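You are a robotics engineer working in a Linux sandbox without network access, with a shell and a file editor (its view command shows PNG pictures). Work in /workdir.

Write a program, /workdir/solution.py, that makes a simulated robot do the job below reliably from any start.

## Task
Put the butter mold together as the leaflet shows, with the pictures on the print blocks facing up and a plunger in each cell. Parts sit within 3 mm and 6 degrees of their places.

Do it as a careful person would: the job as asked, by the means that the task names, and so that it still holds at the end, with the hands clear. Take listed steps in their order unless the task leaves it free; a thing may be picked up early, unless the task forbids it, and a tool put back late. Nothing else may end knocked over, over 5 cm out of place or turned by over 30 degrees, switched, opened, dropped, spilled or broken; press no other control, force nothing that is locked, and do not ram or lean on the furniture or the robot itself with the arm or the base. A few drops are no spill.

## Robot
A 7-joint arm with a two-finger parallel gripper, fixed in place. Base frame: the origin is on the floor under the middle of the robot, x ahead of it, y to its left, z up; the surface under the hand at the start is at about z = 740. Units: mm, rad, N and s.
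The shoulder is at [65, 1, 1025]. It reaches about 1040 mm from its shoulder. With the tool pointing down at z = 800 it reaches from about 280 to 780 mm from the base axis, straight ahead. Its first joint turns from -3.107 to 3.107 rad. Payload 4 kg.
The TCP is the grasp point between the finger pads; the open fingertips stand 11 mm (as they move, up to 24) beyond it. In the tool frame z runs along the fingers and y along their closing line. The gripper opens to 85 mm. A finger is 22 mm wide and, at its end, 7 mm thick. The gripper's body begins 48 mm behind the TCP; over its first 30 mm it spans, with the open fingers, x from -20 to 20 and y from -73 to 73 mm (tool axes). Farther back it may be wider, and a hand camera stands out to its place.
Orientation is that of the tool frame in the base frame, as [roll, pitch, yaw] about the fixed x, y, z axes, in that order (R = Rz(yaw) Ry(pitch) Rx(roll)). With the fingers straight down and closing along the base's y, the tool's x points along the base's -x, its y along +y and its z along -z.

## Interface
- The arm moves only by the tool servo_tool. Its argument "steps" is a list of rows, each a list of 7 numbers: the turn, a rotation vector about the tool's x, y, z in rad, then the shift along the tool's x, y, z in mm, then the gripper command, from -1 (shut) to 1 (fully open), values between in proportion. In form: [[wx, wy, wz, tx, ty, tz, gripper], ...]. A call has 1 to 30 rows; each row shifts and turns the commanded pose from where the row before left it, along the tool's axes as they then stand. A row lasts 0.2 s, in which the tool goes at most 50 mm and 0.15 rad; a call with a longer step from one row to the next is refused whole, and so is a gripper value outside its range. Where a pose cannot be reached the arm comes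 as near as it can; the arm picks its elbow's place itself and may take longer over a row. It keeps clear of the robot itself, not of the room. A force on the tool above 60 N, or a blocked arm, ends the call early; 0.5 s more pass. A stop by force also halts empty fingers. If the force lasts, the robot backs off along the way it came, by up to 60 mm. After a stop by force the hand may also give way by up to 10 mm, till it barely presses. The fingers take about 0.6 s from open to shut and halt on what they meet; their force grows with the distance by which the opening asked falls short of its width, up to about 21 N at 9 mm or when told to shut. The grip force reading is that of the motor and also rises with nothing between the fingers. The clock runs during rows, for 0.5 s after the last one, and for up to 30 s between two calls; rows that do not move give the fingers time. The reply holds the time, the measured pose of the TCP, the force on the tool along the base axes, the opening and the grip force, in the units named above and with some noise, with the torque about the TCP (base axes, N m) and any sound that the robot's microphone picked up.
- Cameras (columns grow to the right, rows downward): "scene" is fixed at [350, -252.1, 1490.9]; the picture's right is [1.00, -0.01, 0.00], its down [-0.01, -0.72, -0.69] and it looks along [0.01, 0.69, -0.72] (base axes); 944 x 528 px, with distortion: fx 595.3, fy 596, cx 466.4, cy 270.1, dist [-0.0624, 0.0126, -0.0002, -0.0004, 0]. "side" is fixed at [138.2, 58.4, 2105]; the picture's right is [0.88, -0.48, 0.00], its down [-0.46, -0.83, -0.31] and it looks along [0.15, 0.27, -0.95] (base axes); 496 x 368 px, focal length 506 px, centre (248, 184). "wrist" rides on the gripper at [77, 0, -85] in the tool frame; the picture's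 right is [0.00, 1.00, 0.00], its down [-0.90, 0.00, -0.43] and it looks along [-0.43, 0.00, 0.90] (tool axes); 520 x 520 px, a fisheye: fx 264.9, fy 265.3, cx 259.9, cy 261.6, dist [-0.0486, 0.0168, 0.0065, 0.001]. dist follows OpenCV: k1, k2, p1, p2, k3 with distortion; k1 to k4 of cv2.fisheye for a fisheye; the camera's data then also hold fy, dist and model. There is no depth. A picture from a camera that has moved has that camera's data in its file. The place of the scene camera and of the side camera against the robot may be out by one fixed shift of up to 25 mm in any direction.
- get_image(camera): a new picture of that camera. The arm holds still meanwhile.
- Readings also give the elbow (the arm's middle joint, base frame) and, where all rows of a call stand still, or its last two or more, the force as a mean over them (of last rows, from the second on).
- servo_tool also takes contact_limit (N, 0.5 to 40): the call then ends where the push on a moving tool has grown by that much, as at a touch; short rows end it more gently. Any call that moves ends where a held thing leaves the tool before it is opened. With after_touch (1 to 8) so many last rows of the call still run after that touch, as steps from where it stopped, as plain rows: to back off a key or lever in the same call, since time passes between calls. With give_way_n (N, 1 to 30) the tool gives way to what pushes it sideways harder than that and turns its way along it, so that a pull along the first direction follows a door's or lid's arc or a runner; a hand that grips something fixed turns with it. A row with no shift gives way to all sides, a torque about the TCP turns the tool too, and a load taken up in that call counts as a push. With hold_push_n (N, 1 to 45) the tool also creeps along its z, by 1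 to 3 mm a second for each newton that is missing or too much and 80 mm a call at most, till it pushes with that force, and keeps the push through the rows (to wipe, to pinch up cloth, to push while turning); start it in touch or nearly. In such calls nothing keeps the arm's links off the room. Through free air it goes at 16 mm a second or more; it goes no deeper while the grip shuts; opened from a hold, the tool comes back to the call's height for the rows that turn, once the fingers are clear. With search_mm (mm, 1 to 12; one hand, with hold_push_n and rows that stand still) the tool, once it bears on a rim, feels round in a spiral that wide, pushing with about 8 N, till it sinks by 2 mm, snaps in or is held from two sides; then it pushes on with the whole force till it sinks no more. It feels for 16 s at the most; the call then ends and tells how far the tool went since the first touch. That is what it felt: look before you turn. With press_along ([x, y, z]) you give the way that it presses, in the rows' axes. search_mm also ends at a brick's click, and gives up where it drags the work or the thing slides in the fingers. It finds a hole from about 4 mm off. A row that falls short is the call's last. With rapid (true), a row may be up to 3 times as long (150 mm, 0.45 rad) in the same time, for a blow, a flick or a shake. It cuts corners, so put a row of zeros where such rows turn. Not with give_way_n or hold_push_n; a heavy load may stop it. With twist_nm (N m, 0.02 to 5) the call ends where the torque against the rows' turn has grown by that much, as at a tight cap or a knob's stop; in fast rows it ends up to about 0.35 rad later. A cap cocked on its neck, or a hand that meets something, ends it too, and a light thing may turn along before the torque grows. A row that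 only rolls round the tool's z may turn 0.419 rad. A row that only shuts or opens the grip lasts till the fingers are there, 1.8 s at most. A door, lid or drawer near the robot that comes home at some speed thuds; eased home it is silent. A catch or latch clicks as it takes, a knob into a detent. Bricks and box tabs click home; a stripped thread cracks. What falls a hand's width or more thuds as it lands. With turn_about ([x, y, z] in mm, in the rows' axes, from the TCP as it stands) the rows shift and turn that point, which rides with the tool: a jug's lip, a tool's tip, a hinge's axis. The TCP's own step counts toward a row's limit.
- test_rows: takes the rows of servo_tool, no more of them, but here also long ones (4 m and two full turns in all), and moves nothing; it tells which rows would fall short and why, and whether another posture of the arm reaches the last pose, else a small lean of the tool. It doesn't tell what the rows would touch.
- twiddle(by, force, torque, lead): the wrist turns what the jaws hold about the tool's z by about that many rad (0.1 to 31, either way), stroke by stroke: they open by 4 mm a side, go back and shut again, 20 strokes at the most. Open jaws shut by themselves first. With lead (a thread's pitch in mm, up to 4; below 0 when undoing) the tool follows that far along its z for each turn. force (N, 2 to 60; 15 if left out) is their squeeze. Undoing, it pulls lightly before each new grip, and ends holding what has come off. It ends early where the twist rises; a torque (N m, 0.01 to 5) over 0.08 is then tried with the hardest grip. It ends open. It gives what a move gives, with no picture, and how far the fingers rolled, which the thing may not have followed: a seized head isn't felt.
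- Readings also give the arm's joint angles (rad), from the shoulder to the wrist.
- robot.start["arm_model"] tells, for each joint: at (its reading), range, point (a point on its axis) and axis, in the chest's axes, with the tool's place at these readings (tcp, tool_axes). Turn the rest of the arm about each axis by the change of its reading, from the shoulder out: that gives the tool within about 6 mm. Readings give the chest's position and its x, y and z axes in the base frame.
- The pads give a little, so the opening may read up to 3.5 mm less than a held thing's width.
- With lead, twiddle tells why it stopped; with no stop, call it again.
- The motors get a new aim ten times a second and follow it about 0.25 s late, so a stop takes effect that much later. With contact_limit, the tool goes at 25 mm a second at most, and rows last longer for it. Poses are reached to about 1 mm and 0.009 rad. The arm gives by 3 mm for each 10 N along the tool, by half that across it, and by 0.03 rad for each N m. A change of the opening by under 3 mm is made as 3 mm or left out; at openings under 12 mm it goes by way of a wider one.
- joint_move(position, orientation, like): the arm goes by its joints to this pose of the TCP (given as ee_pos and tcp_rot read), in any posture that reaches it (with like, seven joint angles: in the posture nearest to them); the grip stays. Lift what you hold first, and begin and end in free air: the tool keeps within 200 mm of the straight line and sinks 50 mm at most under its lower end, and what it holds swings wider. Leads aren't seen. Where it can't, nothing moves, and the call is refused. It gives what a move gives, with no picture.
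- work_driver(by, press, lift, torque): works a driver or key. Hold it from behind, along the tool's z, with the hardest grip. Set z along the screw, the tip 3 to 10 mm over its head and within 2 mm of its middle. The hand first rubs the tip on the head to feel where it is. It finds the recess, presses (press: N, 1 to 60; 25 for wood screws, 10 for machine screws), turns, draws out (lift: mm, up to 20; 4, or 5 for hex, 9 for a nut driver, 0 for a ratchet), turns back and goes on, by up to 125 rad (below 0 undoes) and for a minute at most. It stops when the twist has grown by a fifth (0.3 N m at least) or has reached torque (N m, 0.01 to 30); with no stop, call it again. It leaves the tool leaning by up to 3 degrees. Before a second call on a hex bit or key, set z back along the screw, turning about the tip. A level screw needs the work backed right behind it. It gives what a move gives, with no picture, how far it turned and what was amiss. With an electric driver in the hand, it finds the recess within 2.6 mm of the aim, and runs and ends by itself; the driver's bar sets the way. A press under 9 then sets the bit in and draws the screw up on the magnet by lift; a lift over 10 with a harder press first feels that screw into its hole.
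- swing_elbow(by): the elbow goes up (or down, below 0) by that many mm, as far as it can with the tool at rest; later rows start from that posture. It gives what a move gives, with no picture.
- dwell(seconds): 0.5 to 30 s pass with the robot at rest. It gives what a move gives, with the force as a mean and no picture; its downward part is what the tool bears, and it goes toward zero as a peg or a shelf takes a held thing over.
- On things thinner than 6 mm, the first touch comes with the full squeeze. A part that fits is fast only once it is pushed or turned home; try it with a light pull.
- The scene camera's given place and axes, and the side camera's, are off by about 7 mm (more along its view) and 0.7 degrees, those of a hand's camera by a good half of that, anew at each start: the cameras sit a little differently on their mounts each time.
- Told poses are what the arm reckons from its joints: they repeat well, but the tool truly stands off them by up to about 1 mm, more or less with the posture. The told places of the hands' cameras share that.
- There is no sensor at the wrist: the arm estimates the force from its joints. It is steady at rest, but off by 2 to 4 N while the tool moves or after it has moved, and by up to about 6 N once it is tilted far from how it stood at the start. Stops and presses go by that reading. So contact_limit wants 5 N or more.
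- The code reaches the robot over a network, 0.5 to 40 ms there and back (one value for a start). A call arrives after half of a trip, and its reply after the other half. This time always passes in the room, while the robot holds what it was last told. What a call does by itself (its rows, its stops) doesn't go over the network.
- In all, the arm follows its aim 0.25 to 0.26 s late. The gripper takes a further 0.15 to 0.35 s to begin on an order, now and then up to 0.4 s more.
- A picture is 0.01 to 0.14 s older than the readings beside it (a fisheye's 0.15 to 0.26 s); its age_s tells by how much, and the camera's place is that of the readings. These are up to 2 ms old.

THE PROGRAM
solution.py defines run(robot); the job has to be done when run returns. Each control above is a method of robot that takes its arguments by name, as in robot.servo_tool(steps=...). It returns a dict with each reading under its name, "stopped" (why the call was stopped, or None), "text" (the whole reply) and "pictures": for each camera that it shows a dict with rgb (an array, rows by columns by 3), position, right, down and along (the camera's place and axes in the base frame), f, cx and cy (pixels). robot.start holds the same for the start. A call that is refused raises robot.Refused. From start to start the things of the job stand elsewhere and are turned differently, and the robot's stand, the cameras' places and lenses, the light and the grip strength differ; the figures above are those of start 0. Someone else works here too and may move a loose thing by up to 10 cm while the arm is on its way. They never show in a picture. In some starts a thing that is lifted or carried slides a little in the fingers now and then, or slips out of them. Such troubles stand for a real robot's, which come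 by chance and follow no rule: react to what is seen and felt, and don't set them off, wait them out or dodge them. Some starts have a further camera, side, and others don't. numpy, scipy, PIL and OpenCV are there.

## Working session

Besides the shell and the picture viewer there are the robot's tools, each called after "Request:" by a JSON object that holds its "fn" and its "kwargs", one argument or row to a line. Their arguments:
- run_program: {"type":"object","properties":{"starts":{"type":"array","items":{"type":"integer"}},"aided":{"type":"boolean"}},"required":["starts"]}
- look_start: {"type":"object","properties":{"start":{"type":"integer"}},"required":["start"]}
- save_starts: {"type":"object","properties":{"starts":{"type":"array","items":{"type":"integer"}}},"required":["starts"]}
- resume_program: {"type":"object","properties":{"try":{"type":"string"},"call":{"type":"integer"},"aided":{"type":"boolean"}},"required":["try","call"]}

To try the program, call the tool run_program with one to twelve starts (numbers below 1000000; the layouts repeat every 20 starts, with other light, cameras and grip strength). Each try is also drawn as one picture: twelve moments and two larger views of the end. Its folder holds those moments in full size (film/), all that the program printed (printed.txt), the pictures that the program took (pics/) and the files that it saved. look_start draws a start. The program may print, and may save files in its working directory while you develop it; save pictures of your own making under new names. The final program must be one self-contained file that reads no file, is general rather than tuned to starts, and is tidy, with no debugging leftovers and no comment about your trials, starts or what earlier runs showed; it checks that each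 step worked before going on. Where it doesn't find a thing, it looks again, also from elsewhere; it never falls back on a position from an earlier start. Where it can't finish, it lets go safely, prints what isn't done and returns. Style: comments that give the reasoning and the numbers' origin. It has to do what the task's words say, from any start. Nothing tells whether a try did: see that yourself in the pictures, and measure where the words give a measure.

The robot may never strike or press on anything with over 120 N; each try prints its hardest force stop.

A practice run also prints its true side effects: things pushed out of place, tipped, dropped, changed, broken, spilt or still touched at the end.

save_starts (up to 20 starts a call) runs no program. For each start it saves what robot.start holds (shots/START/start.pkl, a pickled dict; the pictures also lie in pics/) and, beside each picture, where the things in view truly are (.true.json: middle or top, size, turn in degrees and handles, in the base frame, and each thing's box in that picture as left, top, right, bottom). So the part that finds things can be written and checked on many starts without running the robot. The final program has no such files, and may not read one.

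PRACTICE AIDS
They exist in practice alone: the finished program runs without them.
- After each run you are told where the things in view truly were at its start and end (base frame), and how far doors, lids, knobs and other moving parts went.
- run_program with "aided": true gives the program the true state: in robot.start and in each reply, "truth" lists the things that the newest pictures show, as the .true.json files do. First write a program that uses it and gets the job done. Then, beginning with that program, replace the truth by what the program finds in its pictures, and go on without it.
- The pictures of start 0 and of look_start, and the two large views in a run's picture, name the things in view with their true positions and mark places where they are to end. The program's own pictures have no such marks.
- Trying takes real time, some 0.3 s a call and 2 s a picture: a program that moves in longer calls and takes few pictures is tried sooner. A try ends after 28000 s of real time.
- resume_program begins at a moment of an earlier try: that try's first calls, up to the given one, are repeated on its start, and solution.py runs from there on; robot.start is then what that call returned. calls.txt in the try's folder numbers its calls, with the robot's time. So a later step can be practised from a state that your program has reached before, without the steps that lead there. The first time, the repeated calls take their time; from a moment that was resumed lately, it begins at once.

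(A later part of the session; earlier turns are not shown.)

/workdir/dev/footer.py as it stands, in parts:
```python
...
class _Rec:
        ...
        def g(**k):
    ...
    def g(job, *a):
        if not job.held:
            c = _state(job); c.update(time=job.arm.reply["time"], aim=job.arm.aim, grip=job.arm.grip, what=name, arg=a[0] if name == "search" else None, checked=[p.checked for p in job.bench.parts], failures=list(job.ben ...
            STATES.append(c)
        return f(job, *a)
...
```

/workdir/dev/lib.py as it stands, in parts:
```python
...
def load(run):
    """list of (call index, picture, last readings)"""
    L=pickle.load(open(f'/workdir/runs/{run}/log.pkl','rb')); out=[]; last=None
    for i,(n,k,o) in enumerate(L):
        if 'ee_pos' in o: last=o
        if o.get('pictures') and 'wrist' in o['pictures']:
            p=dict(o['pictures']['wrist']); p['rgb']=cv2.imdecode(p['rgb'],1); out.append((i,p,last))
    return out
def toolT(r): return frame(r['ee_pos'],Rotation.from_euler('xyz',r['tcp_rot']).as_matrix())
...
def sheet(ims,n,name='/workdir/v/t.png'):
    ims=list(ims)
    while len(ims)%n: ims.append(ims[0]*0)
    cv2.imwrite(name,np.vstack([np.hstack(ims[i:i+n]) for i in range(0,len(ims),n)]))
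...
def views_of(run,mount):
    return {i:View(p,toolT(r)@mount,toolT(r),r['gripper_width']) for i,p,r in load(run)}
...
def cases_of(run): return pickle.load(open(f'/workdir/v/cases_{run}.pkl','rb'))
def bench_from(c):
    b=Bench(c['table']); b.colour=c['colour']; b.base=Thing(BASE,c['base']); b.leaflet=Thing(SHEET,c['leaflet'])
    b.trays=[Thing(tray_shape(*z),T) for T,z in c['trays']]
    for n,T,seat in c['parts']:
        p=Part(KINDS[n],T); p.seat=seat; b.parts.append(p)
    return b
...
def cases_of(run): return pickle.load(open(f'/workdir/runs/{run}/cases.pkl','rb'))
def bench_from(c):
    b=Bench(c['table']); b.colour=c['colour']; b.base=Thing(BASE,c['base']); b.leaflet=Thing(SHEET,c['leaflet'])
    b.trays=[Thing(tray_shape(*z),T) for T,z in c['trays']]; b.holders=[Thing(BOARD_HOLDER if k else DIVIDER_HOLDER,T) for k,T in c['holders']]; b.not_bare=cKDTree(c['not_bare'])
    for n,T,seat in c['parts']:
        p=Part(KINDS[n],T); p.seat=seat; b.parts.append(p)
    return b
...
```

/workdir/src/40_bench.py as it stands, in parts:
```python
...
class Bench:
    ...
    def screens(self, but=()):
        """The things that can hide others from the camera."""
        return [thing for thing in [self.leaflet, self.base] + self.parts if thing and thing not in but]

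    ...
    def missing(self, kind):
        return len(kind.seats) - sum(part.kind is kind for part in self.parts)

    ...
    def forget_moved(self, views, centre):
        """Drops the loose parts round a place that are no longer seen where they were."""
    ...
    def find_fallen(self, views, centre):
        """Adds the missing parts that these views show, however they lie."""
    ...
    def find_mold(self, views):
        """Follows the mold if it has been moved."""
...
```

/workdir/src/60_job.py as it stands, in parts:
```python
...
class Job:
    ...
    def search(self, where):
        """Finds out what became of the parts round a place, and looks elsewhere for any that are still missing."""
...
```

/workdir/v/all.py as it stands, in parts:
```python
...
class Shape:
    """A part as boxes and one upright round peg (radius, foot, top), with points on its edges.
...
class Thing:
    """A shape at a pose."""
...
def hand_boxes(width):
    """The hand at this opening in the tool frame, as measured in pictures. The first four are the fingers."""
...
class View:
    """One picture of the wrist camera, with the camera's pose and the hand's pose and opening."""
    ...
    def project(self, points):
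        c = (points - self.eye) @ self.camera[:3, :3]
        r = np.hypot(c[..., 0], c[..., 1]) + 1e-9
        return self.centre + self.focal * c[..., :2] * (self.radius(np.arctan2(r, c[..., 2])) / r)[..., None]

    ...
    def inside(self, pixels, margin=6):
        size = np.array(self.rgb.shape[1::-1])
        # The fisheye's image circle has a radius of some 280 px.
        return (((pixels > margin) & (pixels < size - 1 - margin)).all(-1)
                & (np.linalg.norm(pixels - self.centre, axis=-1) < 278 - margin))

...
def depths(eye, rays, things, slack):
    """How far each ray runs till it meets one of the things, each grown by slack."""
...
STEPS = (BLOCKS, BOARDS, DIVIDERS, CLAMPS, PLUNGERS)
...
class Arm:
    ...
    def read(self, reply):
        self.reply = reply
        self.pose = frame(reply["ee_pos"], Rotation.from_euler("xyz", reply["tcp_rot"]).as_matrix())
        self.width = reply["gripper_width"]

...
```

```bash
cd /workdir; cat > dev/ev.py <<'E'
import sys,re
# events from the first hitch on, repeats folded
d=f'/workdir/runs/{sys.argv[1]}'; out=[]; a=int(sys.argv[2]) if len(sys.argv)>2 else 0; n=int(sys.argv[3]) if len(sys.argv)>3 else 2500; call=0
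for l in open(d+'/dbg.txt'):
    m=re.search(r'call (\d+)',l)
    if m: call=int(m[1])
    if call<a: continue
    m=re.match(r'(\w+) to (\w+) lean (\S+).*call (\d+) width (\S+).*end lean (\S+)',l)
    if m: out.append(f'\n{m[1][:3]}{m[2][0]}@{m[4]} L{m[3]}>{m[6]} w{m[5][:4]}'); continue
    v=[float(x) for x in re.findall(r'-?\d+\.\d*',l)]
    if 'in hand' in l and (abs(v[2])>1.5 or abs(v[4])>15 or abs(v[0])>1): out.append(f' slid({v[0]},{v[2]},{v[4]:.0f})')
    if l.startswith('   after') and v[2]>2: out.append(f' stop{v[2]:.0f}')
    if l.startswith(('Hitch','Not','   forget','   fallen','   move stop','INJECT')) or ' drag ' in l or (l.startswith('   check') and 'None' in l): out.append(' ['+re.sub(' +',' ',l.strip())[:100]+']')
    if l.startswith('   missing'): out.append(' m'+''.join(re.findall(r'\d',l)[:5])+f'@{call}')
print(''.join(out)[:n])
E
python3 dev/ev.py 040_start7 300 3500; echo ======; python3 dev/ev.py 040_start8 200 3000
```

```text
cla0@300 L0.0>0.0 w14
cla1@322 L0.15>0.15 w14 [INJECT at row 12] [Hitch: a clamp slipped out] [fallen clamp [594.8 508.4 785.1] [ 0.5 -0.3 -0.8] 0.78 False None] m00000@347
claN@356 L0.56>0.52 w9.0 m00000@388
claN@388 L0.26>1.31 w13.7 m00000@424
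cla1@424 L0.0>0.0 w14
plu3@454 L0.0>0.0 w16
plu2@472 L0.0>0.0 w16
plu1@490 L0.0>0.0 w16 [INJECT at row 11] [Hitch: a plunger slipped out] m00001@518 m00001@532 m00001@546 m00001@561 m00001@576 m00001@590 m00001@605
plu1@614 L0.0>0.0 w16 [move stop: fell short [0.878, 0.578, 0.112, 1.473, -0.066, 1.079, -0.112]] [Hitch: the arm was held up] slid(0.2,5.6,49) m00001@653 m00001@667 m00001@681 m00001@695 m00001@710 m00001@724 m00001@738 m00001@753 m00001@767 m00001@781 m00001@796 m00001@811 m00001@825 m00001@840
plu1@840 L0.0>0.0 w16 [move stop: fell short [0.803, 0.579, -0.007, 1.471, 0.007, 1.08, 0.623]] [Hitch: the arm was held up] slid(-0.6,4.3,27) m00001@881 m00001@895 m00001@909 m00001@923 m00001@938 m00001@952 m00001@966 m00001@981 m00001@995 m00001@1009 m00001@1024 m00001@1039 m00001@1053 m00001@1068
plu1@1068 L0.0>0.0 w16 [move stop: fell short [0.901, 0.579, 0.155, 1.468, -0.099, 1.093, 0.314]] [Hitch: the arm was held up] slid(0.8,4.7,59) m00001@1108 m00001@1122 m00001@1136 m00001@1150 m00001@1165 m00001@1179 m00001@1193 m00001@1208 m00001@1222 m00001@1236 m00001@1251 m00001@1266 m00001@1280 m00001@1295
plu1@1295 L0.0>0.0 w16 [move stop: fell short [0.766, 0.583, -0.065, 1.466, 0.03, 1.08, 0.962]] [Hitch: the arm was held up] slid(0.2,5.1,50) m00001@1336 m00001@1350 m00001@1364 m00001@1378 m00001@1393 m00001@1407 m00001@1421 m00001@1436 m00001@1450 m00001@1464 m00001@1479 m00001@1494 m00001@1508 m00001@1523
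plu1@1523 L0.0>0.0 w16 [Hitch: a plunger is not where it was] [forget plunger [535.5 121.1 743.8] 2 709] [fallen plunger [563. 209.1 743.8] [-0. 0. 1.] 0.9 True None] m00001@1545 m00001@1559 m00001@1573 m00001@1587 m00001@1602 m00001@1616 m00001@1630
plu1@1630 L0.0>0.0 w16 [move stop: fell short [0.84, 0.583, 0.049, 1.466, -0.03, 1.084, 0.644]] [Hitch: the arm was held up] slid(0.0,4.5,50) m00001@1670 m00001@1684 m00001@1698 m00001@1712 m00001@1727 m00001@1741 m00001@1755 m00001@1770 m00001@1784 m00001@1798 m00001@1813 m00001@1828 m00001@1842 m00001@1857
plu1@1857 L0.0>0.0 w16 [move stop: fell short [0.773, 0.579, -0.049, 1.473, 0.019, 1.073, 0.995]] [Hitch: the arm was held up] slid(-0.1,4.3,47) m00001@1898 m00001@1912 m00001@1926 m00001@1940 m00001@1955 m00001@1969 m00001@1983 m00001@1998 m00001@2012 m00001@2026 m00001@2041 m00001@2056 m00001@2070 m00001@2085
plu1@2085 L0.0>0.0 w16 [move stop: fell short [1.3, 0.696, 0.86, 1.489, -0.548, 1.204, -1.67]] [Hitch: the arm was held up] slid(-1.0,5.1,-29) m00001@2127 m00001@2141 m00001@2155 m00001@2169 m00001@2184 m00001@2198 m00001@2212 m00001@2227 m00001@2241 m00001@2255 m00001@2270 m00001@2285 m00001@2299 m00001@2314
plu1@2314 L0.0>0.0 w16 slid(-0.0,-2.9,0) [move stop: fell short [0.958, 0.585, 0.255, 1.464, -0.157, 1.105, -0.168]] [Hitch: the arm was held up] slid(-0.9,4.3,51) m00001@2354 m00001@2368 m00001@2382 m00001@2396 m00001@2411 m00001@2425 m00001@2439 m00001@2454 m00001@2468 m00001@2482 m00001@2497 m00001@2512 m00001@2526 m00001@2541
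plu1@2541 L0.0>0.0 w16 [move stop: fell short [1.225, 0.654, 0.716, 1.48, -0.45, 1.175, -1.339]] [Hitch: the arm was held up] slid(-0.9,4.3,-6) m00001@2583 m00001@2597 m00001@2611 m00001@2625 m00001@2640 m00001@2654 m00001@2668 m00001@2683 m00001@2697 m00001@2711 m00001@2726 m00001@2741 m00001@2755
======
 m00000@200
boaN@209 L0.57>1.05 w62.2 [forget board [443.7 380.8 885.3] 133 1070] [fallen board [331.5 349.8 745.6] [ 0. 1. -0.] 0.95 False None] m00000@245 [board drag [ -0. -100. 0.] call 245] m00000@267
boaN@267 L0.78>0.79 w62.2 m00000@300
boa1@300 L1.12>0.45 w12
div1@335 L0.51>0.45 w10 slid(0.7,-0.3,100) stop48 stop48 stop48 stop48 stop48 stop48 stop46 slid(0.7,2.4,80) stop48 stop48 stop47 stop47 stop48 [Hitch: a divider does not go in] stop6 [forget divider [412.4 381. 739.4] 390 846] [fallen divider [406.4 393.6 739.4] [-0. 0. 1.] 0.88 True None] m00000@453 m00000@468
div0@477 L0.0>0.0 w10 [INJECT at row 9] [Hitch: a divider slipped out] m00100@506 [fallen divider [207.9 688. 756.5] [1. 0. 0.] 0.85 False None] m00000@520
divN@529 L0.51>1.05 w52.8 slid(0.5,0.7,-42) m00000@564
div0@564 L0.0>0.0 w10 [move stop: fell short [1.185, 0.459, -0.077, 1.808, 0.045, 0.873, 1.061]] [Hitch: the arm was held up] [forget divider [ 82.9 572.7 742.9] 61 181] m00100@604 m00100@618 m00100@632 m00100@647 m00100@662 m00100@676 m00100@691 m00100@706 m00100@720 m00100@734 m00100@749 m00100@763 m00100@777 m00100@792
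div0@792 L0.0>0.0 w10 [move stop: fell short [1.639, 0.497, 0.571, 1.819, -0.326, 0.929, -1.724]] [Hitch: the arm was held up] m00100@834 m00100@848 m00100@862 m00100@877 m00100@892 m00100@906 m00100@921 m00100@936 m00100@950 m00100@964 m00100@979 m00100@993 m00100@1007 m00100@1022
div0@1022 L0.0>0.0 w10 [move stop: fell short [1.114, 0.469, -0.18, 1.801, 0.108, 0.883, 0.995]] [Hitch: the arm was held up] m00100@1062 m00100@1076 m00000@1090 [move stop: stopped in row 16: the arm was blocked (arm near the robot's body); the commanded pose is] [Hitch: the arm was held up] m00000@1108
div0@1108 L0.0>0.0 w10 [move stop: fell short [1.602, 0.489, 0.511, 1.819, -0.291, 0.911, -1.756]] [Hitch: the arm was held up] m00000@1151 m00000@1166
div0@1166 L0.0>0.0 w10 [move stop: fell short [1.136, 0.469, -0.15, 1.799, 0.091, 0.881, 1.018]] [Hitch: the arm was held up] m00000@1206 m00000@1220
div1@1220 L0.45>0.45 w10
div2@1238 L0.45>0.45 w10
div0@1255 L0.0>0.0 w10 [move stop: fell short [1.344, 0.459, 0.143, 1.81, -0.08, 0.878, 1.194]] [Hitch: the arm was held up] m00000@1295 m00000@1309
div0@1309 L0.0>0.0 w10 [move stop: fell short [1.396, 0.461, 0.216, 1.812, -0.124, 0.883, 1.23]] [Hitch: the arm was held up] m00000@1351 m00000@1365
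div0@1365 L0.0>0.0 w10 [move stop: fell short [1.267, 0.456, 0.033, 1.812, -0.021, 0.867, 1.129]] [Hitch: the arm was held up] m00000@1407 m00000@1421
div0@1421 L0.0>0.0 w10 [move stop: fell short [1.189, 0.463, -0.073, 1.805, 0.042, 0.876, 1.079]] [Hitch: the arm was held up] m00000@1461 m00000@1475
div0@1475 L0.0>0.0 w10 [move stop: fell short [1.225, 0.457, -0.031, 1.808, 0.023, 0.873, 1.093]] [Hitch: the arm was held up] m00000@1515 m00000@1529
div0@1529 L0.0>0.0 w10 [move stop: fell short [1.265, 0.456, 0.031, 1.808, -0.014, 0.874, 1.127]] [Hitch: the arm was held up] m00000@1570 m00000@1584
div0@1584 L0.0>0.0 w10 [move stop: fell 
```

```bash
cd /workdir; export OMP_NUM_THREADS=1 OPENBLAS_NUM_THREADS=1; for s in 2 11 14; do echo "== $s"; python3 dev/ev.py 040_start$s 0 9000 | grep -n "INJECT\|Hitch" | cut -c1-420 | head -5; done; cat dev/t_hull.py; python3 - <<'E'
import pickle
for s in (2,7,8,11,14):
    C=pickle.load(open(f'/workdir/runs/040_start{s}/cases.pkl','rb'))
    print(s,[(i,c['call'],len(c['after'])) for i,c in enumerate(C)][:22])
E
```

```text
== 2
3:blo1@57 L0.0>0.0 w42 [INJECT at row 8] [Hitch: a block slipped out] [fallen block [477.1 399.5 761.2] [-0.1 -0. 1. ] 0.75 False None] m00000@84
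10:div1@228 L0.0>0.0 w10 [INJECT at row 19] [Hitch: a divider slipped out] m00100@254 [fallen divider [504.2 386.8 804.2] [-0. 0.6 0.8] 0.69 False None] m00000@268
19:plu3@450 L0.0>0.0 w16 [INJECT at row 17] [Hitch: a plunger slipped out] m00001@476 m00001@490 m00001@504 m00001@519 m00001@533 m00001@547 m00001@562
== 11
3:blo3@57 L0.0>0.0 w42 [INJECT at row 10] [Hitch: a block slipped out] [fallen block [365. 356.7 783.3] [ 0. -0. -1.] 0.9 False None] m00000@86
10:boa0@240 L0.0>0.0 w12 [INJECT at row 13] [Hitch: a board slipped out] [forget divider [339.6 535.4 743.2] 402 1033] [fallen board [357.4 413.3 771.2] [ 0. -1. -0.3] 0.93 False None] [fallen divider [333.4 543.1 743.2] [ 0. -0. 1.] 0.84 True None] m00000@266
21:div3@546 L0.0>0.0 w10 [INJECT at row 9] [Hitch: a divider slipped out] [fallen divider [451.5 484.8 744.2] [1. 0. 0.] 0.93 False None] m00000@572
28:plu0@748 L0.0>0.0 w16 [INJECT at row 11] [Hitch: a plunger slipped out] m00001@773 m00001@787 m00001@801 m00001@813 m00001@828 m00001@842 m00001@857
29:plu0@866 L0.0>0.0 w16 stop52 stop52 stop52 stop52 stop52 stop52 stop53 stop52 stop51 stop52 [Hitch: a plunger does not go in] m00001@970 m00001@984 m00001@998 m00001@1012 m00001@1027 m00001@1041 m00001@1055 m00001@1070 m00001@1084 m00001@1098 m00001@1110 m00001@1125 m00001@1139 m00001@1154
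== 14
7:boa0@152 L0.0>0.0 w12 [INJECT at row 10] [Hitch: a board slipped out] [fallen board [350.6 407.1 778.9] [-0. 0.8 -0.6] 0.9 False None] m00000@178
11:div0@277 L0.0>0.0 w10 [INJECT at row 7] [Hitch: a divider slipped out] [forget divider [155.6 491.9 743.2] 281 900] [forget divider [194.3 530.8 743.2] 426 921] [fallen divider [180.3 479.8 751.6] [-1. -0.1 0.1] 0.79 False None] [fallen divider [191.1 534.1 743.2] [ 0. -0. 1.] 0.83 True None] [fallen divider [156. 492.5 744. ] [-0.1 -0. 1. ] 0.75 False None] m00000@305
18:cla0@449 L0.0>0.0 w14 [INJECT at row 19] [Hitch: a clamp slipped out] m00010@475 m00010@489 m00010@503 m00010@518 m00010@532 m00010@546 m00010@561
20:cla0@686 L0.0>0.0 w14 [move stop: fell short [1.592, 0.447, 0.602, 1.946, -0.328, 0.831, -0.134]] [Hitch: the arm was held up] slid(-0.3,0.3,-140) m00010@727 m00010@741 m00010@755 m00010@769 m00010@784 m00010@798 m00010@812 m00010@826 m00010@840 m00010@854 m00010@869 m00010@883 m00010@897 m00010@912
exec(open('/workdir/dev/lib.py').read())
import time
VERBOSE=len(sys.argv)>2
ims=[]
r=RUNS015[int(sys.argv[1])]; C=cases_of(r); V=views_of(r,C[0]['mount'])
# a bench that is carried on from case to case, without what the run's own finder added
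added=[]; prev=None; kept=[]
for n,c in enumerate(C[:8]):
    b=bench_from(c); views=[V[i] for i in c['views']]
    if prev is None: first=[p for p in c['parts'] if b.leaflet and Thing(KINDS[p[0]].shape,p[1]).gap(b.obstacles()[-1])>0]
    b.parts=[p for p in b.parts if any(np.linalg.norm((p.T-q[1])[:3,3])<3 and q[0]==p.kind.name for q in first)]
    for p in kept:
        if b.missing(p.kind)>0: b.parts.append(p)
    prev=c; t=time.time(); print('case',n,[b.missing(k) for k in STEPS])
    b.forget_moved(views,c['centre']); before=list(b.parts); b.find_fallen(views,c['centre']); new=[p for p in b.parts if p not in before]; kept=[p for p in kept if p in b.parts]+new
    print('   left',[b.missing(k) for k in STEPS],round(time.time()-t))
    for v in (views[3],views[0]):
        im=draw(v,[(p.shape,p.T) for p in new],[p for p in b.screens() if p not in new],k=2) if new else cv2.resize(v.rgb[:,:,::-1],None,fx=2,fy=2)
        q=v.project(np.r_[c['centre'][:2],760] if not new else apply(new[0].T,new[0].shape.bounds[0].mean(0)))*2
        ims.append(cv2.getRectSubPix(im,(400,400),tuple(q)))
sheet(ims,4,f'/workdir/v/h{sys.argv[1]}.png')
2 [(0, 83, 17), (1, 253, 16), (2, 267, 17), (3, 475, 16), (4, 489, 16), (5, 503, 16), (6, 518, 16), (7, 532, 16), (8, 546, 16), (9, 561, 16), (10, 604, 16), (11, 618, 16), (12, 632, 16), (13, 647, 16), (14, 661, 16), (15, 676, 16), (16, 691, 16)]
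7 [(0, 120, 17), (1, 346, 17), (2, 387, 17), (3, 423, 17), (4, 517, 16), (5, 531, 16), (6, 545, 16), (7, 560, 16), (8, 575, 16), (9, 589, 16), (10, 604, 16), (11, 652, 16), (12, 666, 16), (13, 680, 16), (14, 694, 16), (15, 709, 16), (16, 723, 16), (17, 737, 16), (18, 752, 16), (19, 766, 16), (20, 780, 16), (21, 795, 16)]
8 [(0, 171, 16), (1, 185, 16), (2, 199, 17), (3, 244, 17), (4, 266, 17), (5, 299, 17), (6, 452, 17), (7, 467, 17), (8, 505, 16), (9, 519, 17), (10, 563, 17), (11, 603, 16), (12, 617, 16), (13, 631, 16), (14, 646, 16), (15, 661, 16), (16, 675, 16), (17, 690, 16), (18, 705, 16), (19, 719, 16), (20, 733, 16), (21, 748, 16)]
11 [(0, 85, 17), (1, 120, 17), (2, 154, 17), (3, 265, 17), (4, 306, 17), (5, 339, 17), (6, 372, 17), (7, 407, 17), (8, 439, 17), (9, 571, 17), (10, 613, 17), (11, 647, 17), (12, 772, 16), (13, 786, 16), (14, 800, 16), (15, 812, 16), (16, 827, 16), (17, 841, 16), (18, 856, 16), (19, 969, 16), (20, 983, 16), (21, 997, 16)]
14 [(0, 125, 17), (1, 177, 17), (2, 218, 17), (3, 304, 17), (4, 367, 17), (5, 474, 16), (6, 488, 16), (7, 502, 16), (8, 517, 16), (9, 531, 16), (10, 545, 16), (11, 560, 16), (12, 600, 16), (13, 614, 16), (14, 628, 16), (15, 642, 16), (16, 657, 16), (17, 671, 16), (18, 685, 16), (19, 726, 16), (20, 740, 16), (21, 754, 16)]
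```

```bash
cd /workdir; export OMP_NUM_THREADS=1 OPENBLAS_NUM_THREADS=1; cat > v/tb.py <<'E'
exec(open('/workdir/dev/lib.py').read())
out={}; ims=[]
for name,run,i,p in (('plu2','040_start2',4,(387,496,840)),('plu7','040_start7',5,(413,371,830)),('div8','040_start8',11,(190,398,821)),('plu11','040_start11',13,(550,271,822)),('cla14','040_start14',6,(233,351,824)),('div2a','040_start2',1,(504,387,820)),('div8a','040_start8',8,(208,688,756)),('boa8','040_start8',0,None)):
    C=cases_of(run); V=views_of(run,C[0]['mount']); c=C[i]
    out[name]=[(C[j],[V[k] for k in C[j]['views']]) for j in ((i-1,i) if name in('plu2','plu7','plu11','cla14') else (i,i+1) if name=='div8' else (i,))]
    if p is not None and len(ims)<20:
        for k in (0,3,4,6):
            v=V[c['views'][k]]; q=v.project(np.array(p,float))
            ims.append(cv2.resize(cv2.getRectSubPix(v.rgb[:,:,::-1].copy(),(150,110),tuple(q)),None,fx=2.1,fy=2.1,interpolation=cv2.INTER_CUBIC))
sheet(ims,4)
pickle.dump({k:[(c,[(dict(rgb=v.rgb,f=v.focal[0],fy=v.focal[1],cx=v.centre[0],cy=v.centre[1],dist=v.dist),v.camera,v.tool,v.width) for v in vs]) for c,vs in l] for k,l in out.items()},open('/workdir/v/onmold.pkl','wb'))
E
python3 v/tb.py
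```

```text
bash:  9357 Killed                     python3 v/tb.py
```

View /workdir/v/t.png

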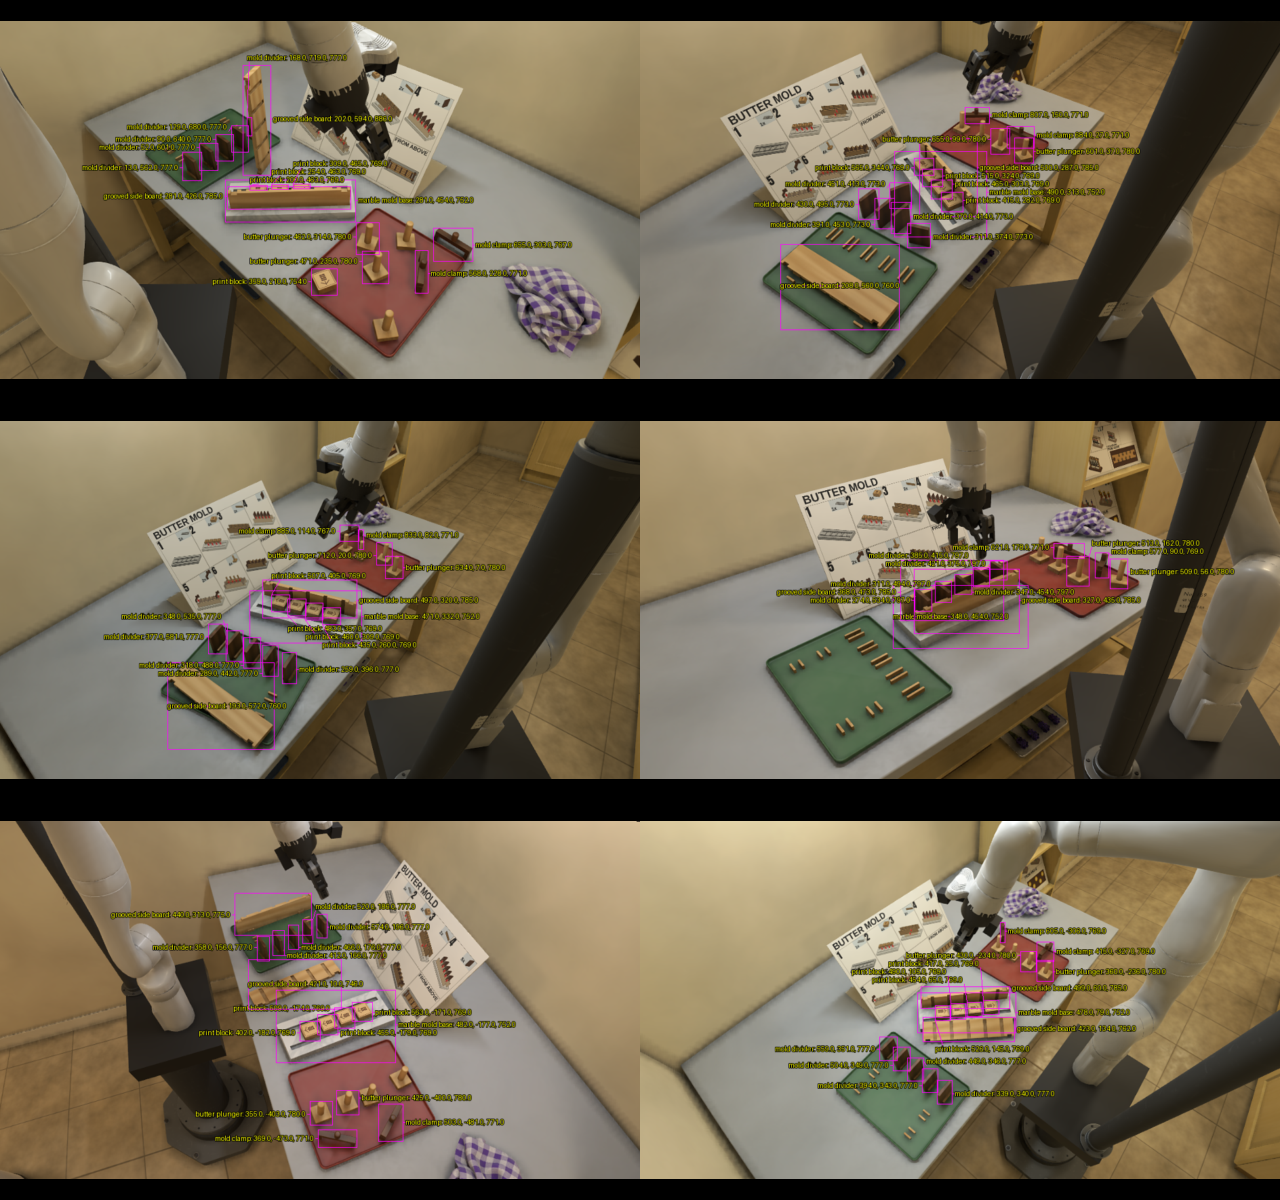

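```bash
cd /workdir; export OMP_NUM_THREADS=1 OPENBLAS_NUM_THREADS=1; df -h /workdir | tail -1; cat > dev/grab.py <<'E'
"""Keeps chosen explore cases, with their pictures, in v/cases/NAME.pkl. Arguments: name:run:index"""
import pickle,sys,os,cv2
os.makedirs('/workdir/v/cases',exist_ok=True); last=None
for a in sys.argv[1:]:
    name,run,i=a.split(':')
    if run!=last: L=None; L=pickle.load(open(f'/workdir/runs/{run}/log.pkl','rb')); C=pickle.load(open(f'/workdir/runs/{run}/cases.pkl','rb')); last=run
    c=C[int(i)]; c['pics']=[(L[k][2]['pictures']['wrist'],next({x:o[x] for x in('ee_pos','tcp_rot','gripper_width')} for _,_,o in L[k::-1] if 'ee_pos' in o)) for k in c['views']]
    pickle.dump(c,open(f'/workdir/v/cases/{name}.pkl','wb'))
E
cat >> dev/lib.py <<'E'
def case(name):
    c=pickle.load(open(f'/workdir/v/cases/{name}.pkl','rb'))
    return bench_from(c),[View(dict(p,rgb=cv2.imdecode(p['rgb'],1)),toolT(r)@c['mount'],toolT(r),r['gripper_width']) for p,r in c['pics']],c
E
python3 dev/grab.py plu2a:040_start2:3 plu2b:040_start2:4 div2a:040_start2:1 div2b:040_start2:2 blo2:040_start2:0; python3 dev/grab.py plu7a:040_start7:4 plu7b:040_start7:5 cla7:040_start7:1;  python3 dev/grab.py div8a:040_start8:11 div8b:040_start8:12 div8c:040_start8:8 boa8:040_start8:0;  python3 dev/grab.py plu11a:040_start11:12 plu11b:040_start11:13 boa11:040_start11:3 div11:040_start11:9; python3 dev/grab.py cla14a:040_start14:5 cla14b:040_start14:6 div14:040_start14:3
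cat > v/tb.py <<'E'
exec(open('/workdir/dev/lib.py').read())
ims=[]
for name,p in (('plu2b',(387,496,840)),('plu7b',(413,371,830)),('div8a',(190,398,821)),('plu11b',(550,271,822)),('cla14b',(233,351,824))):
    b,V,c=case(name)
    for k in (0,3,4,6):
        v=V[k]; q=v.project(np.array(p,float))
        ims.append(cv2.resize(cv2.getRectSubPix(v.rgb[:,:,::-1].copy(),(150,110),tuple(q)),None,fx=2.1,fy=2.1,interpolation=cv2.INTER_CUBIC))
sheet(ims,4)
E
python3 v/tb.py
```

```text
/dev/vda        252G   13G   69G  16% /
```

View /workdir/v/t.png

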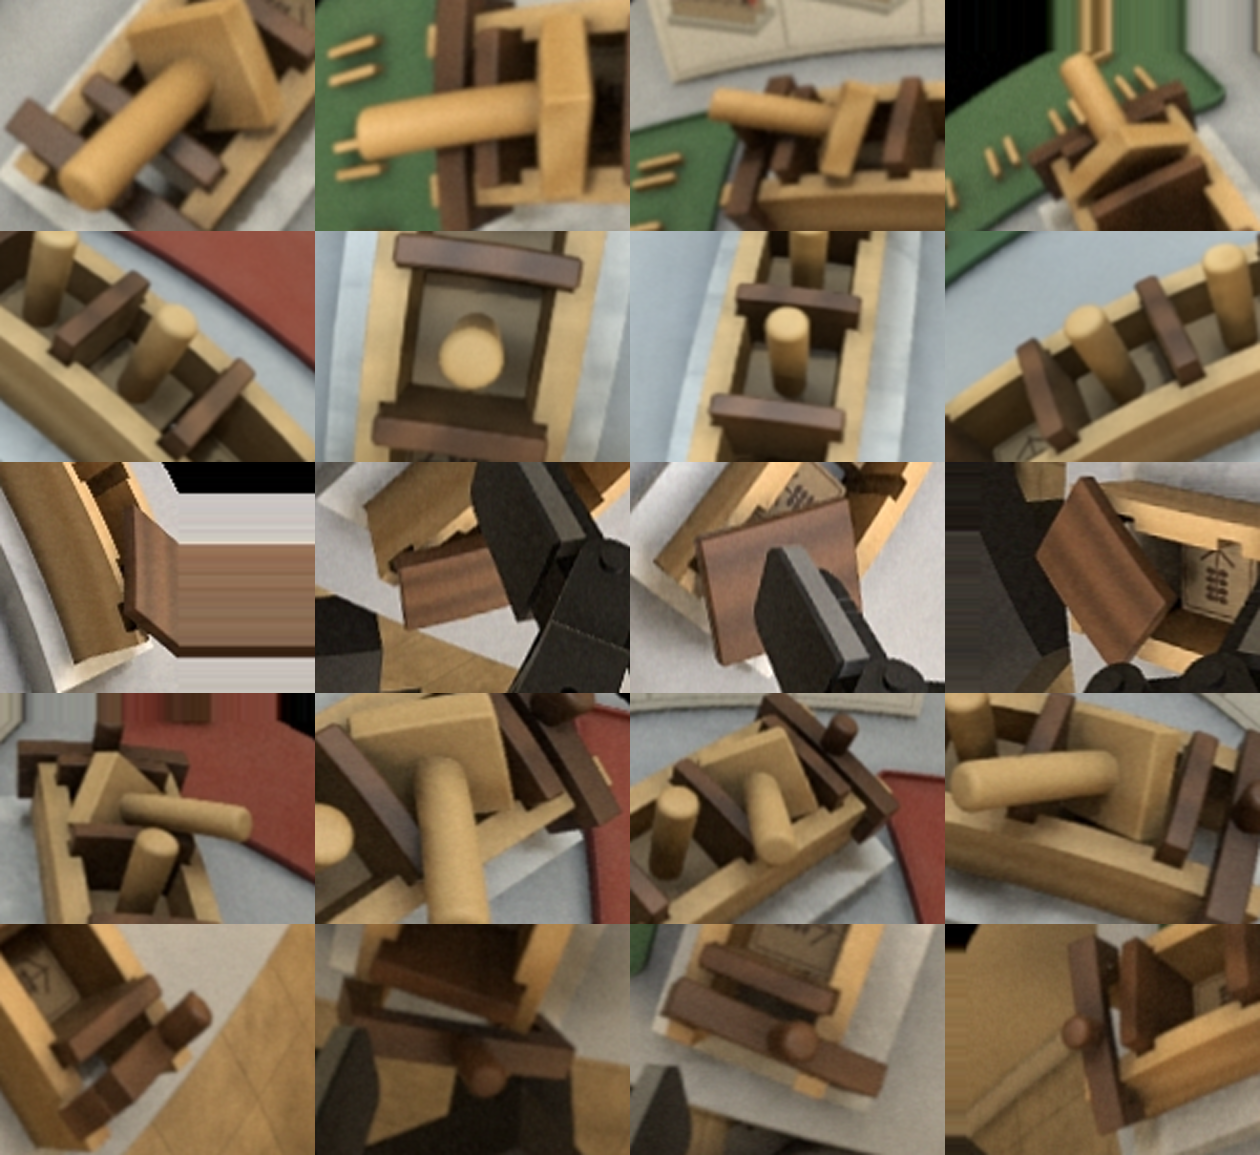

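```bash
cd /workdir; export OMP_NUM_THREADS=1 OPENBLAS_NUM_THREADS=1; cat > dev/t_fallen.py <<'E'
exec(open('/workdir/dev/lib.py').read())
import time,io,contextlib
VERBOSE=True
for name in sys.argv[1:]:
    b,V,c=case(name); t=time.time(); o=io.StringIO()
    with contextlib.redirect_stdout(o):
        b.find_mold(V); b.forget_moved(V,c['centre']); miss=[b.missing(k) for k in STEPS]; b.find_fallen(V,c['centre'])
    L=o.getvalue().split('\n'); cands=sorted((l for l in L if 'cand' in l),key=lambda l:-float(l.split()[-2]))
    print(name,miss,'->',[b.missing(k) for k in STEPS],len(cands),'cands %.0f s'%(time.time()-t))
    for l in [l for l in L if 'fallen' in l]+cands[:int(os.environ.get('N',2))]: print('    ',' '.join(l.split()))
E
python3 dev/t_fallen.py plu2a plu2b plu7a plu7b div8a div8b div2a plu11a plu11b cla14a cla14b boa8 div8c
```

```text
plu2a [0, 0, 0, 0, 1] -> [0, 0, 0, 0, 1] 2 cands 10 s
     cand plunger [440.98 437.97 804.15] [-0.03 -0.01 1. ] (100, 550) 0.17 0.4
     cand plunger [404.59 478.76 801. ] [-0.02 0. 1. ] (79, 453) 0.16 0.5
plu2b [0, 0, 0, 0, 1] -> [0, 0, 0, 0, 1] 2 cands 11 s
     cand plunger [404.85 477.16 794.02] [-0.01 -0.02 1. ] (104, 425) 0.22 -0.5
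     cand plunger [439.4 437.33 802.17] [-0.02 0.05 1. ] (61, 522) 0.11 -0.3
plu7a [0, 0, 0, 0, 1] -> [0, 0, 0, 0, 1] 2 cands 11 s
     cand plunger [412.58 370.06 804.32] [-0.01 -0. 1. ] (247, 555) 0.42 0.1
     cand plunger [367.81 336.81 804.41] [ 0.01 -0.01 1. ] (137, 524) 0.24 -1.0
plu7b [0, 0, 0, 0, 1] -> [0, 0, 0, 0, 1] 2 cands 11 s
     cand plunger [412.81 370.45 804.41] [0.01 0. 1. ] (256, 613) 0.39 0.8
     cand plunger [370.04 338.68 804.03] [ 0.01 -0.01 1. ] (107, 458) 0.21 -0.5
div8a [0, 0, 1, 0, 0] -> [0, 0, 1, 0, 0] 11 cands 16 s
     cand divider [309.43 520.6 791.1 ] [0.02 0.04 1. ] (148, 385) 0.35 -1.4
     cand divider [235.98 443.14 769.61] [ 0.05 -0.03 1. ] (100, 296) 0.3 -1.3
div8b [0, 0, 1, 0, 0] -> [0, 0, 1, 0, 0] 5 cands 12 s
     cand divider [310.06 518.53 778.11] [0.02 0.01 1. ] (66, 148) 0.35 -2.1
     cand divider [271.07 482.4 768.74] [0.03 0.01 1. ] (45, 121) 0.28 -2.1
div2a [0, 0, 1, 0, 0] -> [0, 0, 1, 0, 0] 4 cands 13 s
     cand divider [494.36 377.66 793.25] [ 0. -0.01 1. ] (247, 739) 0.32 -0.1
     cand divider [422.76 458.13 773.84] [-0.02 0. 1. ] (187, 546) 0.32 -0.5
plu11a [0, 0, 0, 0, 1] -> [0, 0, 0, 0, 1] 3 cands 13 s
     cand plunger [554.04 286.93 800.07] [-0. 0.01 1. ] (112, 425) 0.24 -1.4
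     cand plunger [398.36 330.22 802.33] [0.01 0.04 1. ] (69, 300) 0.2 -0.2
plu11b [0, 0, 0, 0, 1] -> [0, 0, 0, 0, 1] 3 cands 12 s
     cand plunger [398.88 330.92 803.38] [ 0.02 -0.03 1. ] (138, 520) 0.25 -1.0
     cand plunger [556.16 285.82 800.3 ] [ 0. -0. 1.] (96, 413) 0.21 -0.3
cla14a [0, 0, 0, 1, 0] -> [0, 0, 0, 1, 0] 8 cands 16 s
     cand clamp [422.44 528.09 785.31] [-0.07 -0.02 1. ] (156, 304) 0.45 -3.4
     cand clamp [210.21 381.03 804.67] [-0.05 0.99 0.1 ] (190, 627) 0.28 -4.7
cla14b [0, 0, 0, 1, 0] -> [0, 0, 0, 1, 0] 2 cands 12 s
     cand clamp [422.51 524.88 785.67] [ 0.03 -0. 1. ] (233, 796) 0.28 -1.2
     cand clamp [219.38 359.09 790.07] [-0.07 -0. 1. ] (196, 769) 0.24 -0.3
boa8 [0, 1, 2, 0, 0] -> [0, 0, 1, 0, 0] 42 cands 57 s
     fallen board [146.92 615.99 759.3 ] [ 0.07 -0.93 0.35] 0.96 False None
     fallen divider [204.84 681.75 745.8 ] [-0.23 0.01 0.97] 0.71 False None
     cand board [146.92 615.99 759.3 ] [ 0.07 -0.93 0.35] (1340, 1353) 0.96 -0.3
     cand board [186.86 658.38 781.08] [-0.07 -0.93 -0.35] (1205, 1339) 0.87 -0.2
div8c [0, 0, 1, 0, 0] -> [0, 0, 1, 0, 0] 17 cands 21 s
     cand divider [346.97 558.16 815.17] [-0.01 -0. 1. ] (136, 283) 0.42 -0.3
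     cand divider [181.51 430.44 857.6 ] [ 0. 0.72 -0.69] (396, 937) 0.41 -0.3
```

```bash
cd /workdir; export OMP_NUM_THREADS=1 OPENBLAS_NUM_THREADS=1; cat > v/tb.py <<'E'
exec(open('/workdir/dev/lib.py').read())
# colours of known light and dark parts
for name in ('plu2b','plu7b','div8a','plu11b','cla14b'):
    b,V,c=case(name); out={'light wood':[],'dark wood':[]}
    for v in V:
        rays=v.rays(); hand=Thing(Shape("hand", hand_boxes(v.width)[:-2], spacing=99), v.tool)
        col=v.smooth[::2,::2]; r,g,bl=np.moveaxis(np.log(np.maximum(col,4)/b.colour),-1,0)
        for st in out:
            mine=[p for p in b.parts if p.kind.stuff==st]; rest=[p for p in b.screens() if p not in mine]+[hand]
            m=depths(v.eye,rays,mine,-1.5)<depths(v.eye,rays,rest,1.5); m=ndimage.binary_erosion(m)&v.inside(np.dstack(np.meshgrid(np.arange(0,520,2),np.arange(0,520,2))))
            out[st].append(np.stack([g[m],(r-g)[m],(g-bl)[m]],1))
    for st,a in out.items():
        a=np.vstack(a); print(name,st,end=' ')
        for lo,hi in ((-0.6,1),(-1.3,-0.6),(-4,-1.3)):
            s=a[(a[:,0]>lo)&(a[:,0]<=hi)]
            if len(s)>30: print('| n%d rg %.2f gb %.2f hue'%(len(s),np.median(s[:,1]),np.median(s[:,2])),np.quantile(s[:,2]-1.5*s[:,1],[.05,.5,.95]),end='')
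        print()
E
python3 v/tb.py
```

```text
plu2b light wood | n11561 rg 0.22 gb 0.39 hue [-0.01  0.05  0.1 ]| n5255 rg 0.30 gb 0.51 hue [-0.03  0.06  0.16]| n3092 rg 0.39 gb 0.77 hue [-0.28  0.19  0.52]
plu2b dark wood | n3005 rg 0.23 gb 0.39 hue [-0.21  0.04  0.11]| n4687 rg 0.31 gb 0.29 hue [-0.23 -0.18  0.05]| n5400 rg 0.45 gb 0.70 hue [-0.2   0.03  0.34]
plu7b light wood | n11008 rg 0.21 gb 0.38 hue [-0.    0.05  0.09]| n7830 rg 0.27 gb 0.46 hue [-0.02  0.05  0.14]| n2363 rg 0.35 gb 0.68 hue [0.   0.15 0.36]
plu7b dark wood | n1766 rg 0.22 gb 0.13 hue [-0.22 -0.19  0.07]| n4927 rg 0.31 gb 0.28 hue [-0.22 -0.18  0.06]| n4776 rg 0.41 gb 0.62 hue [-0.18  0.01  0.19]
div8a light wood | n4006 rg 0.19 gb 0.32 hue [0.   0.05 0.09]| n12683 rg 0.26 gb 0.46 hue [-0.11  0.07  0.13]| n3312 rg 0.42 gb 0.77 hue [-0.08  0.14  0.44]
div8a dark wood | n2019 rg 0.30 gb 0.29 hue [-0.24 -0.18  0.05]| n6127 rg 0.35 gb 0.53 hue [-0.19  0.02  0.21]
plu11b light wood | n11060 rg 0.22 gb 0.37 hue [-0.01  0.04  0.08]| n7394 rg 0.28 gb 0.47 hue [-0.06  0.04  0.13]| n3039 rg 0.37 gb 0.72 hue [-0.03  0.16  0.46]
plu11b dark wood | n1965 rg 0.22 gb 0.36 hue [-0.23  0.03  0.09]| n5859 rg 0.30 gb 0.25 hue [-0.25 -0.19  0.02]| n6288 rg 0.44 gb 0.63 hue [-0.25 -0.03  0.25]
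cla14b light wood | n8738 rg 0.20 gb 0.38 hue [0.02 0.07 0.11]| n9858 rg 0.27 gb 0.48 hue [-0.07  0.07  0.22]| n3218 rg 0.40 gb 0.81 hue [-0.05  0.21  0.5 ]
cla14b dark wood | n512 rg 0.22 gb 0.15 hue [-0.22 -0.18 -0.14]| n3345 rg 0.31 gb 0.31 hue [-0.22 -0.17 -0.01]| n6583 rg 0.47 gb 0.78 hue [-0.14  0.06  0.34]
```

```bash
cd /workdir; ls; ls src dev bak; wc -l src/*.py; cat dev/build.sh; cat src/00_head.py src/10_geom.py
```

```text
__pycache__
bak
dev
pics
runs
shots
solution.py
src
start0
v
bak:
src1
src2
src3
src4
src5
src6
src7
src8

dev:
aims.py
all_hull.sh
brief.py
build.sh
cal.py
calls.py
clampstat.py
collect.py
drift.py
ed.py
ev.py
exp1.py
exp2.py
exp_drop.py
exp_grid.py
exp_rub.py
exp_tilt.py
exp_unfold.py
footer.py
g.py
grab.py
joints.py
lib.py
pics.py
plot.py
replay.py
shape.py
t2.py
t_board.py
t_board2.py
t_check.py
t_check2.py
t_fallen.py
t_hull.py
t_plan.py
t_route.py
t_wire.py

src:
00_head.py
10_geom.py
20_vision.py
22_search.py
23_calib.py
25_parts.py
30_arm.py
40_bench.py
50_plan.py
60_job.py
    12 src/00_head.py
    89 src/10_geom.py
   370 src/20_vision.py
   199 src/22_search.py
    45 src/23_calib.py
   195 src/25_parts.py
   142 src/30_arm.py
   306 src/40_bench.py
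   269 src/50_plan.py
   503 src/60_job.py
  2130 total
#!/bin/sh
cd /workdir && cat src/*.py dev/footer.py > solution.py && python3 -m py_compile solution.py
import copy
import functools
import heapq
import itertools

import cv2
import numpy as np
from scipy import ndimage
from scipy.optimize import least_squares
from scipy.spatial import ConvexHull, cKDTree
from scipy.spatial.transform import Rotation
VERBOSE = False  #DBG


# ---------------------------------------------------------------- poses

UP = np.array([0, 0, 1.0])


def turn(rotvec):
    return cv2.Rodrigues(np.asarray(rotvec, float))[0]


def rotvec_of(R):
    return Rotation.from_matrix(R).as_rotvec()


def frame(p=(0, 0, 0), R=None):
    T = np.eye(4)
    T[:3, 3] = p
    if R is not None:
        T[:3, :3] = R
    return T


def flat(x, y, z, yaw=0.0):
    """The pose of a thing that stands level."""
    return frame((x, y, z), turn((0, 0, yaw)))


def apply(T, points):
    return np.asarray(points, float) @ T[:3, :3].T + T[:3, 3]


def inverse(T):
    return frame(-T[:3, :3].T @ T[:3, 3], T[:3, :3].T)


def shifted(T, shift):
    """T moved along the axes of the frame that it is given in."""
    return frame(T[:3, 3] + shift, T[:3, :3])


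def stepped(T, step):
    """T moved by step[:3] and turned by step[3:] in its own axes."""
    return T @ frame(step[:3], turn(step[3:]))


def parts_of(T):
    """T as a shift and a rotation vector."""
    return np.r_[T[:3, 3], rotvec_of(T[:3, :3])]


def yaw_of(T):
    return np.arctan2(T[1, 0], T[0, 0])


def tilt_of(T):
    return np.arccos(np.clip(T[2, 2], -1, 1))


def wrap(angle, period=2 * np.pi):
    return (angle + period / 2) % period - period / 2


def hand_pose(p, heading, lean=0.0):
    """Fingers down, the camera's side towards heading; lean swings the tips that way."""
    return frame(p, turn((0, 0, heading)) @ np.diag([1.0, -1, -1]) @ turn((0, lean, 0)))


def box(x0, x1, y0, y1, z0, z1):
    return [[min(x0, x1), min(y0, y1), z0], [max(x0, x1), max(y0, y1), z1]]


def box_distance(points, boxes):
    """Distance of each point from the nearest box, below zero inside it."""
    gap = np.maximum(boxes[:, 0] - points[:, None], points[:, None] - boxes[:, 1])
    return (np.linalg.norm(np.maximum(gap, 0), axis=2) + np.minimum(gap.max(2), 0)).min(1)


def first_hit(starts, ways, boxes):
    """How many times its way each ray runs till it meets a box; infinite if it meets none."""
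    ways = np.where(np.abs(ways) < 1e-9, 1e-9, ways)[:, None]
    a, b = ((boxes[:, side] - starts[:, None]) / ways for side in (0, 1))
    enter, leave = np.maximum(np.minimum(a, b).max(2), 0), np.maximum(a, b).min(2)
    return np.where(leave > enter, enter, np.inf).min(1)


def blocked(points, eye, boxes):
    """Which of the sight lines from the points to the eye pass through a box."""
    return first_hit(points, eye - points, boxes) < 1
```

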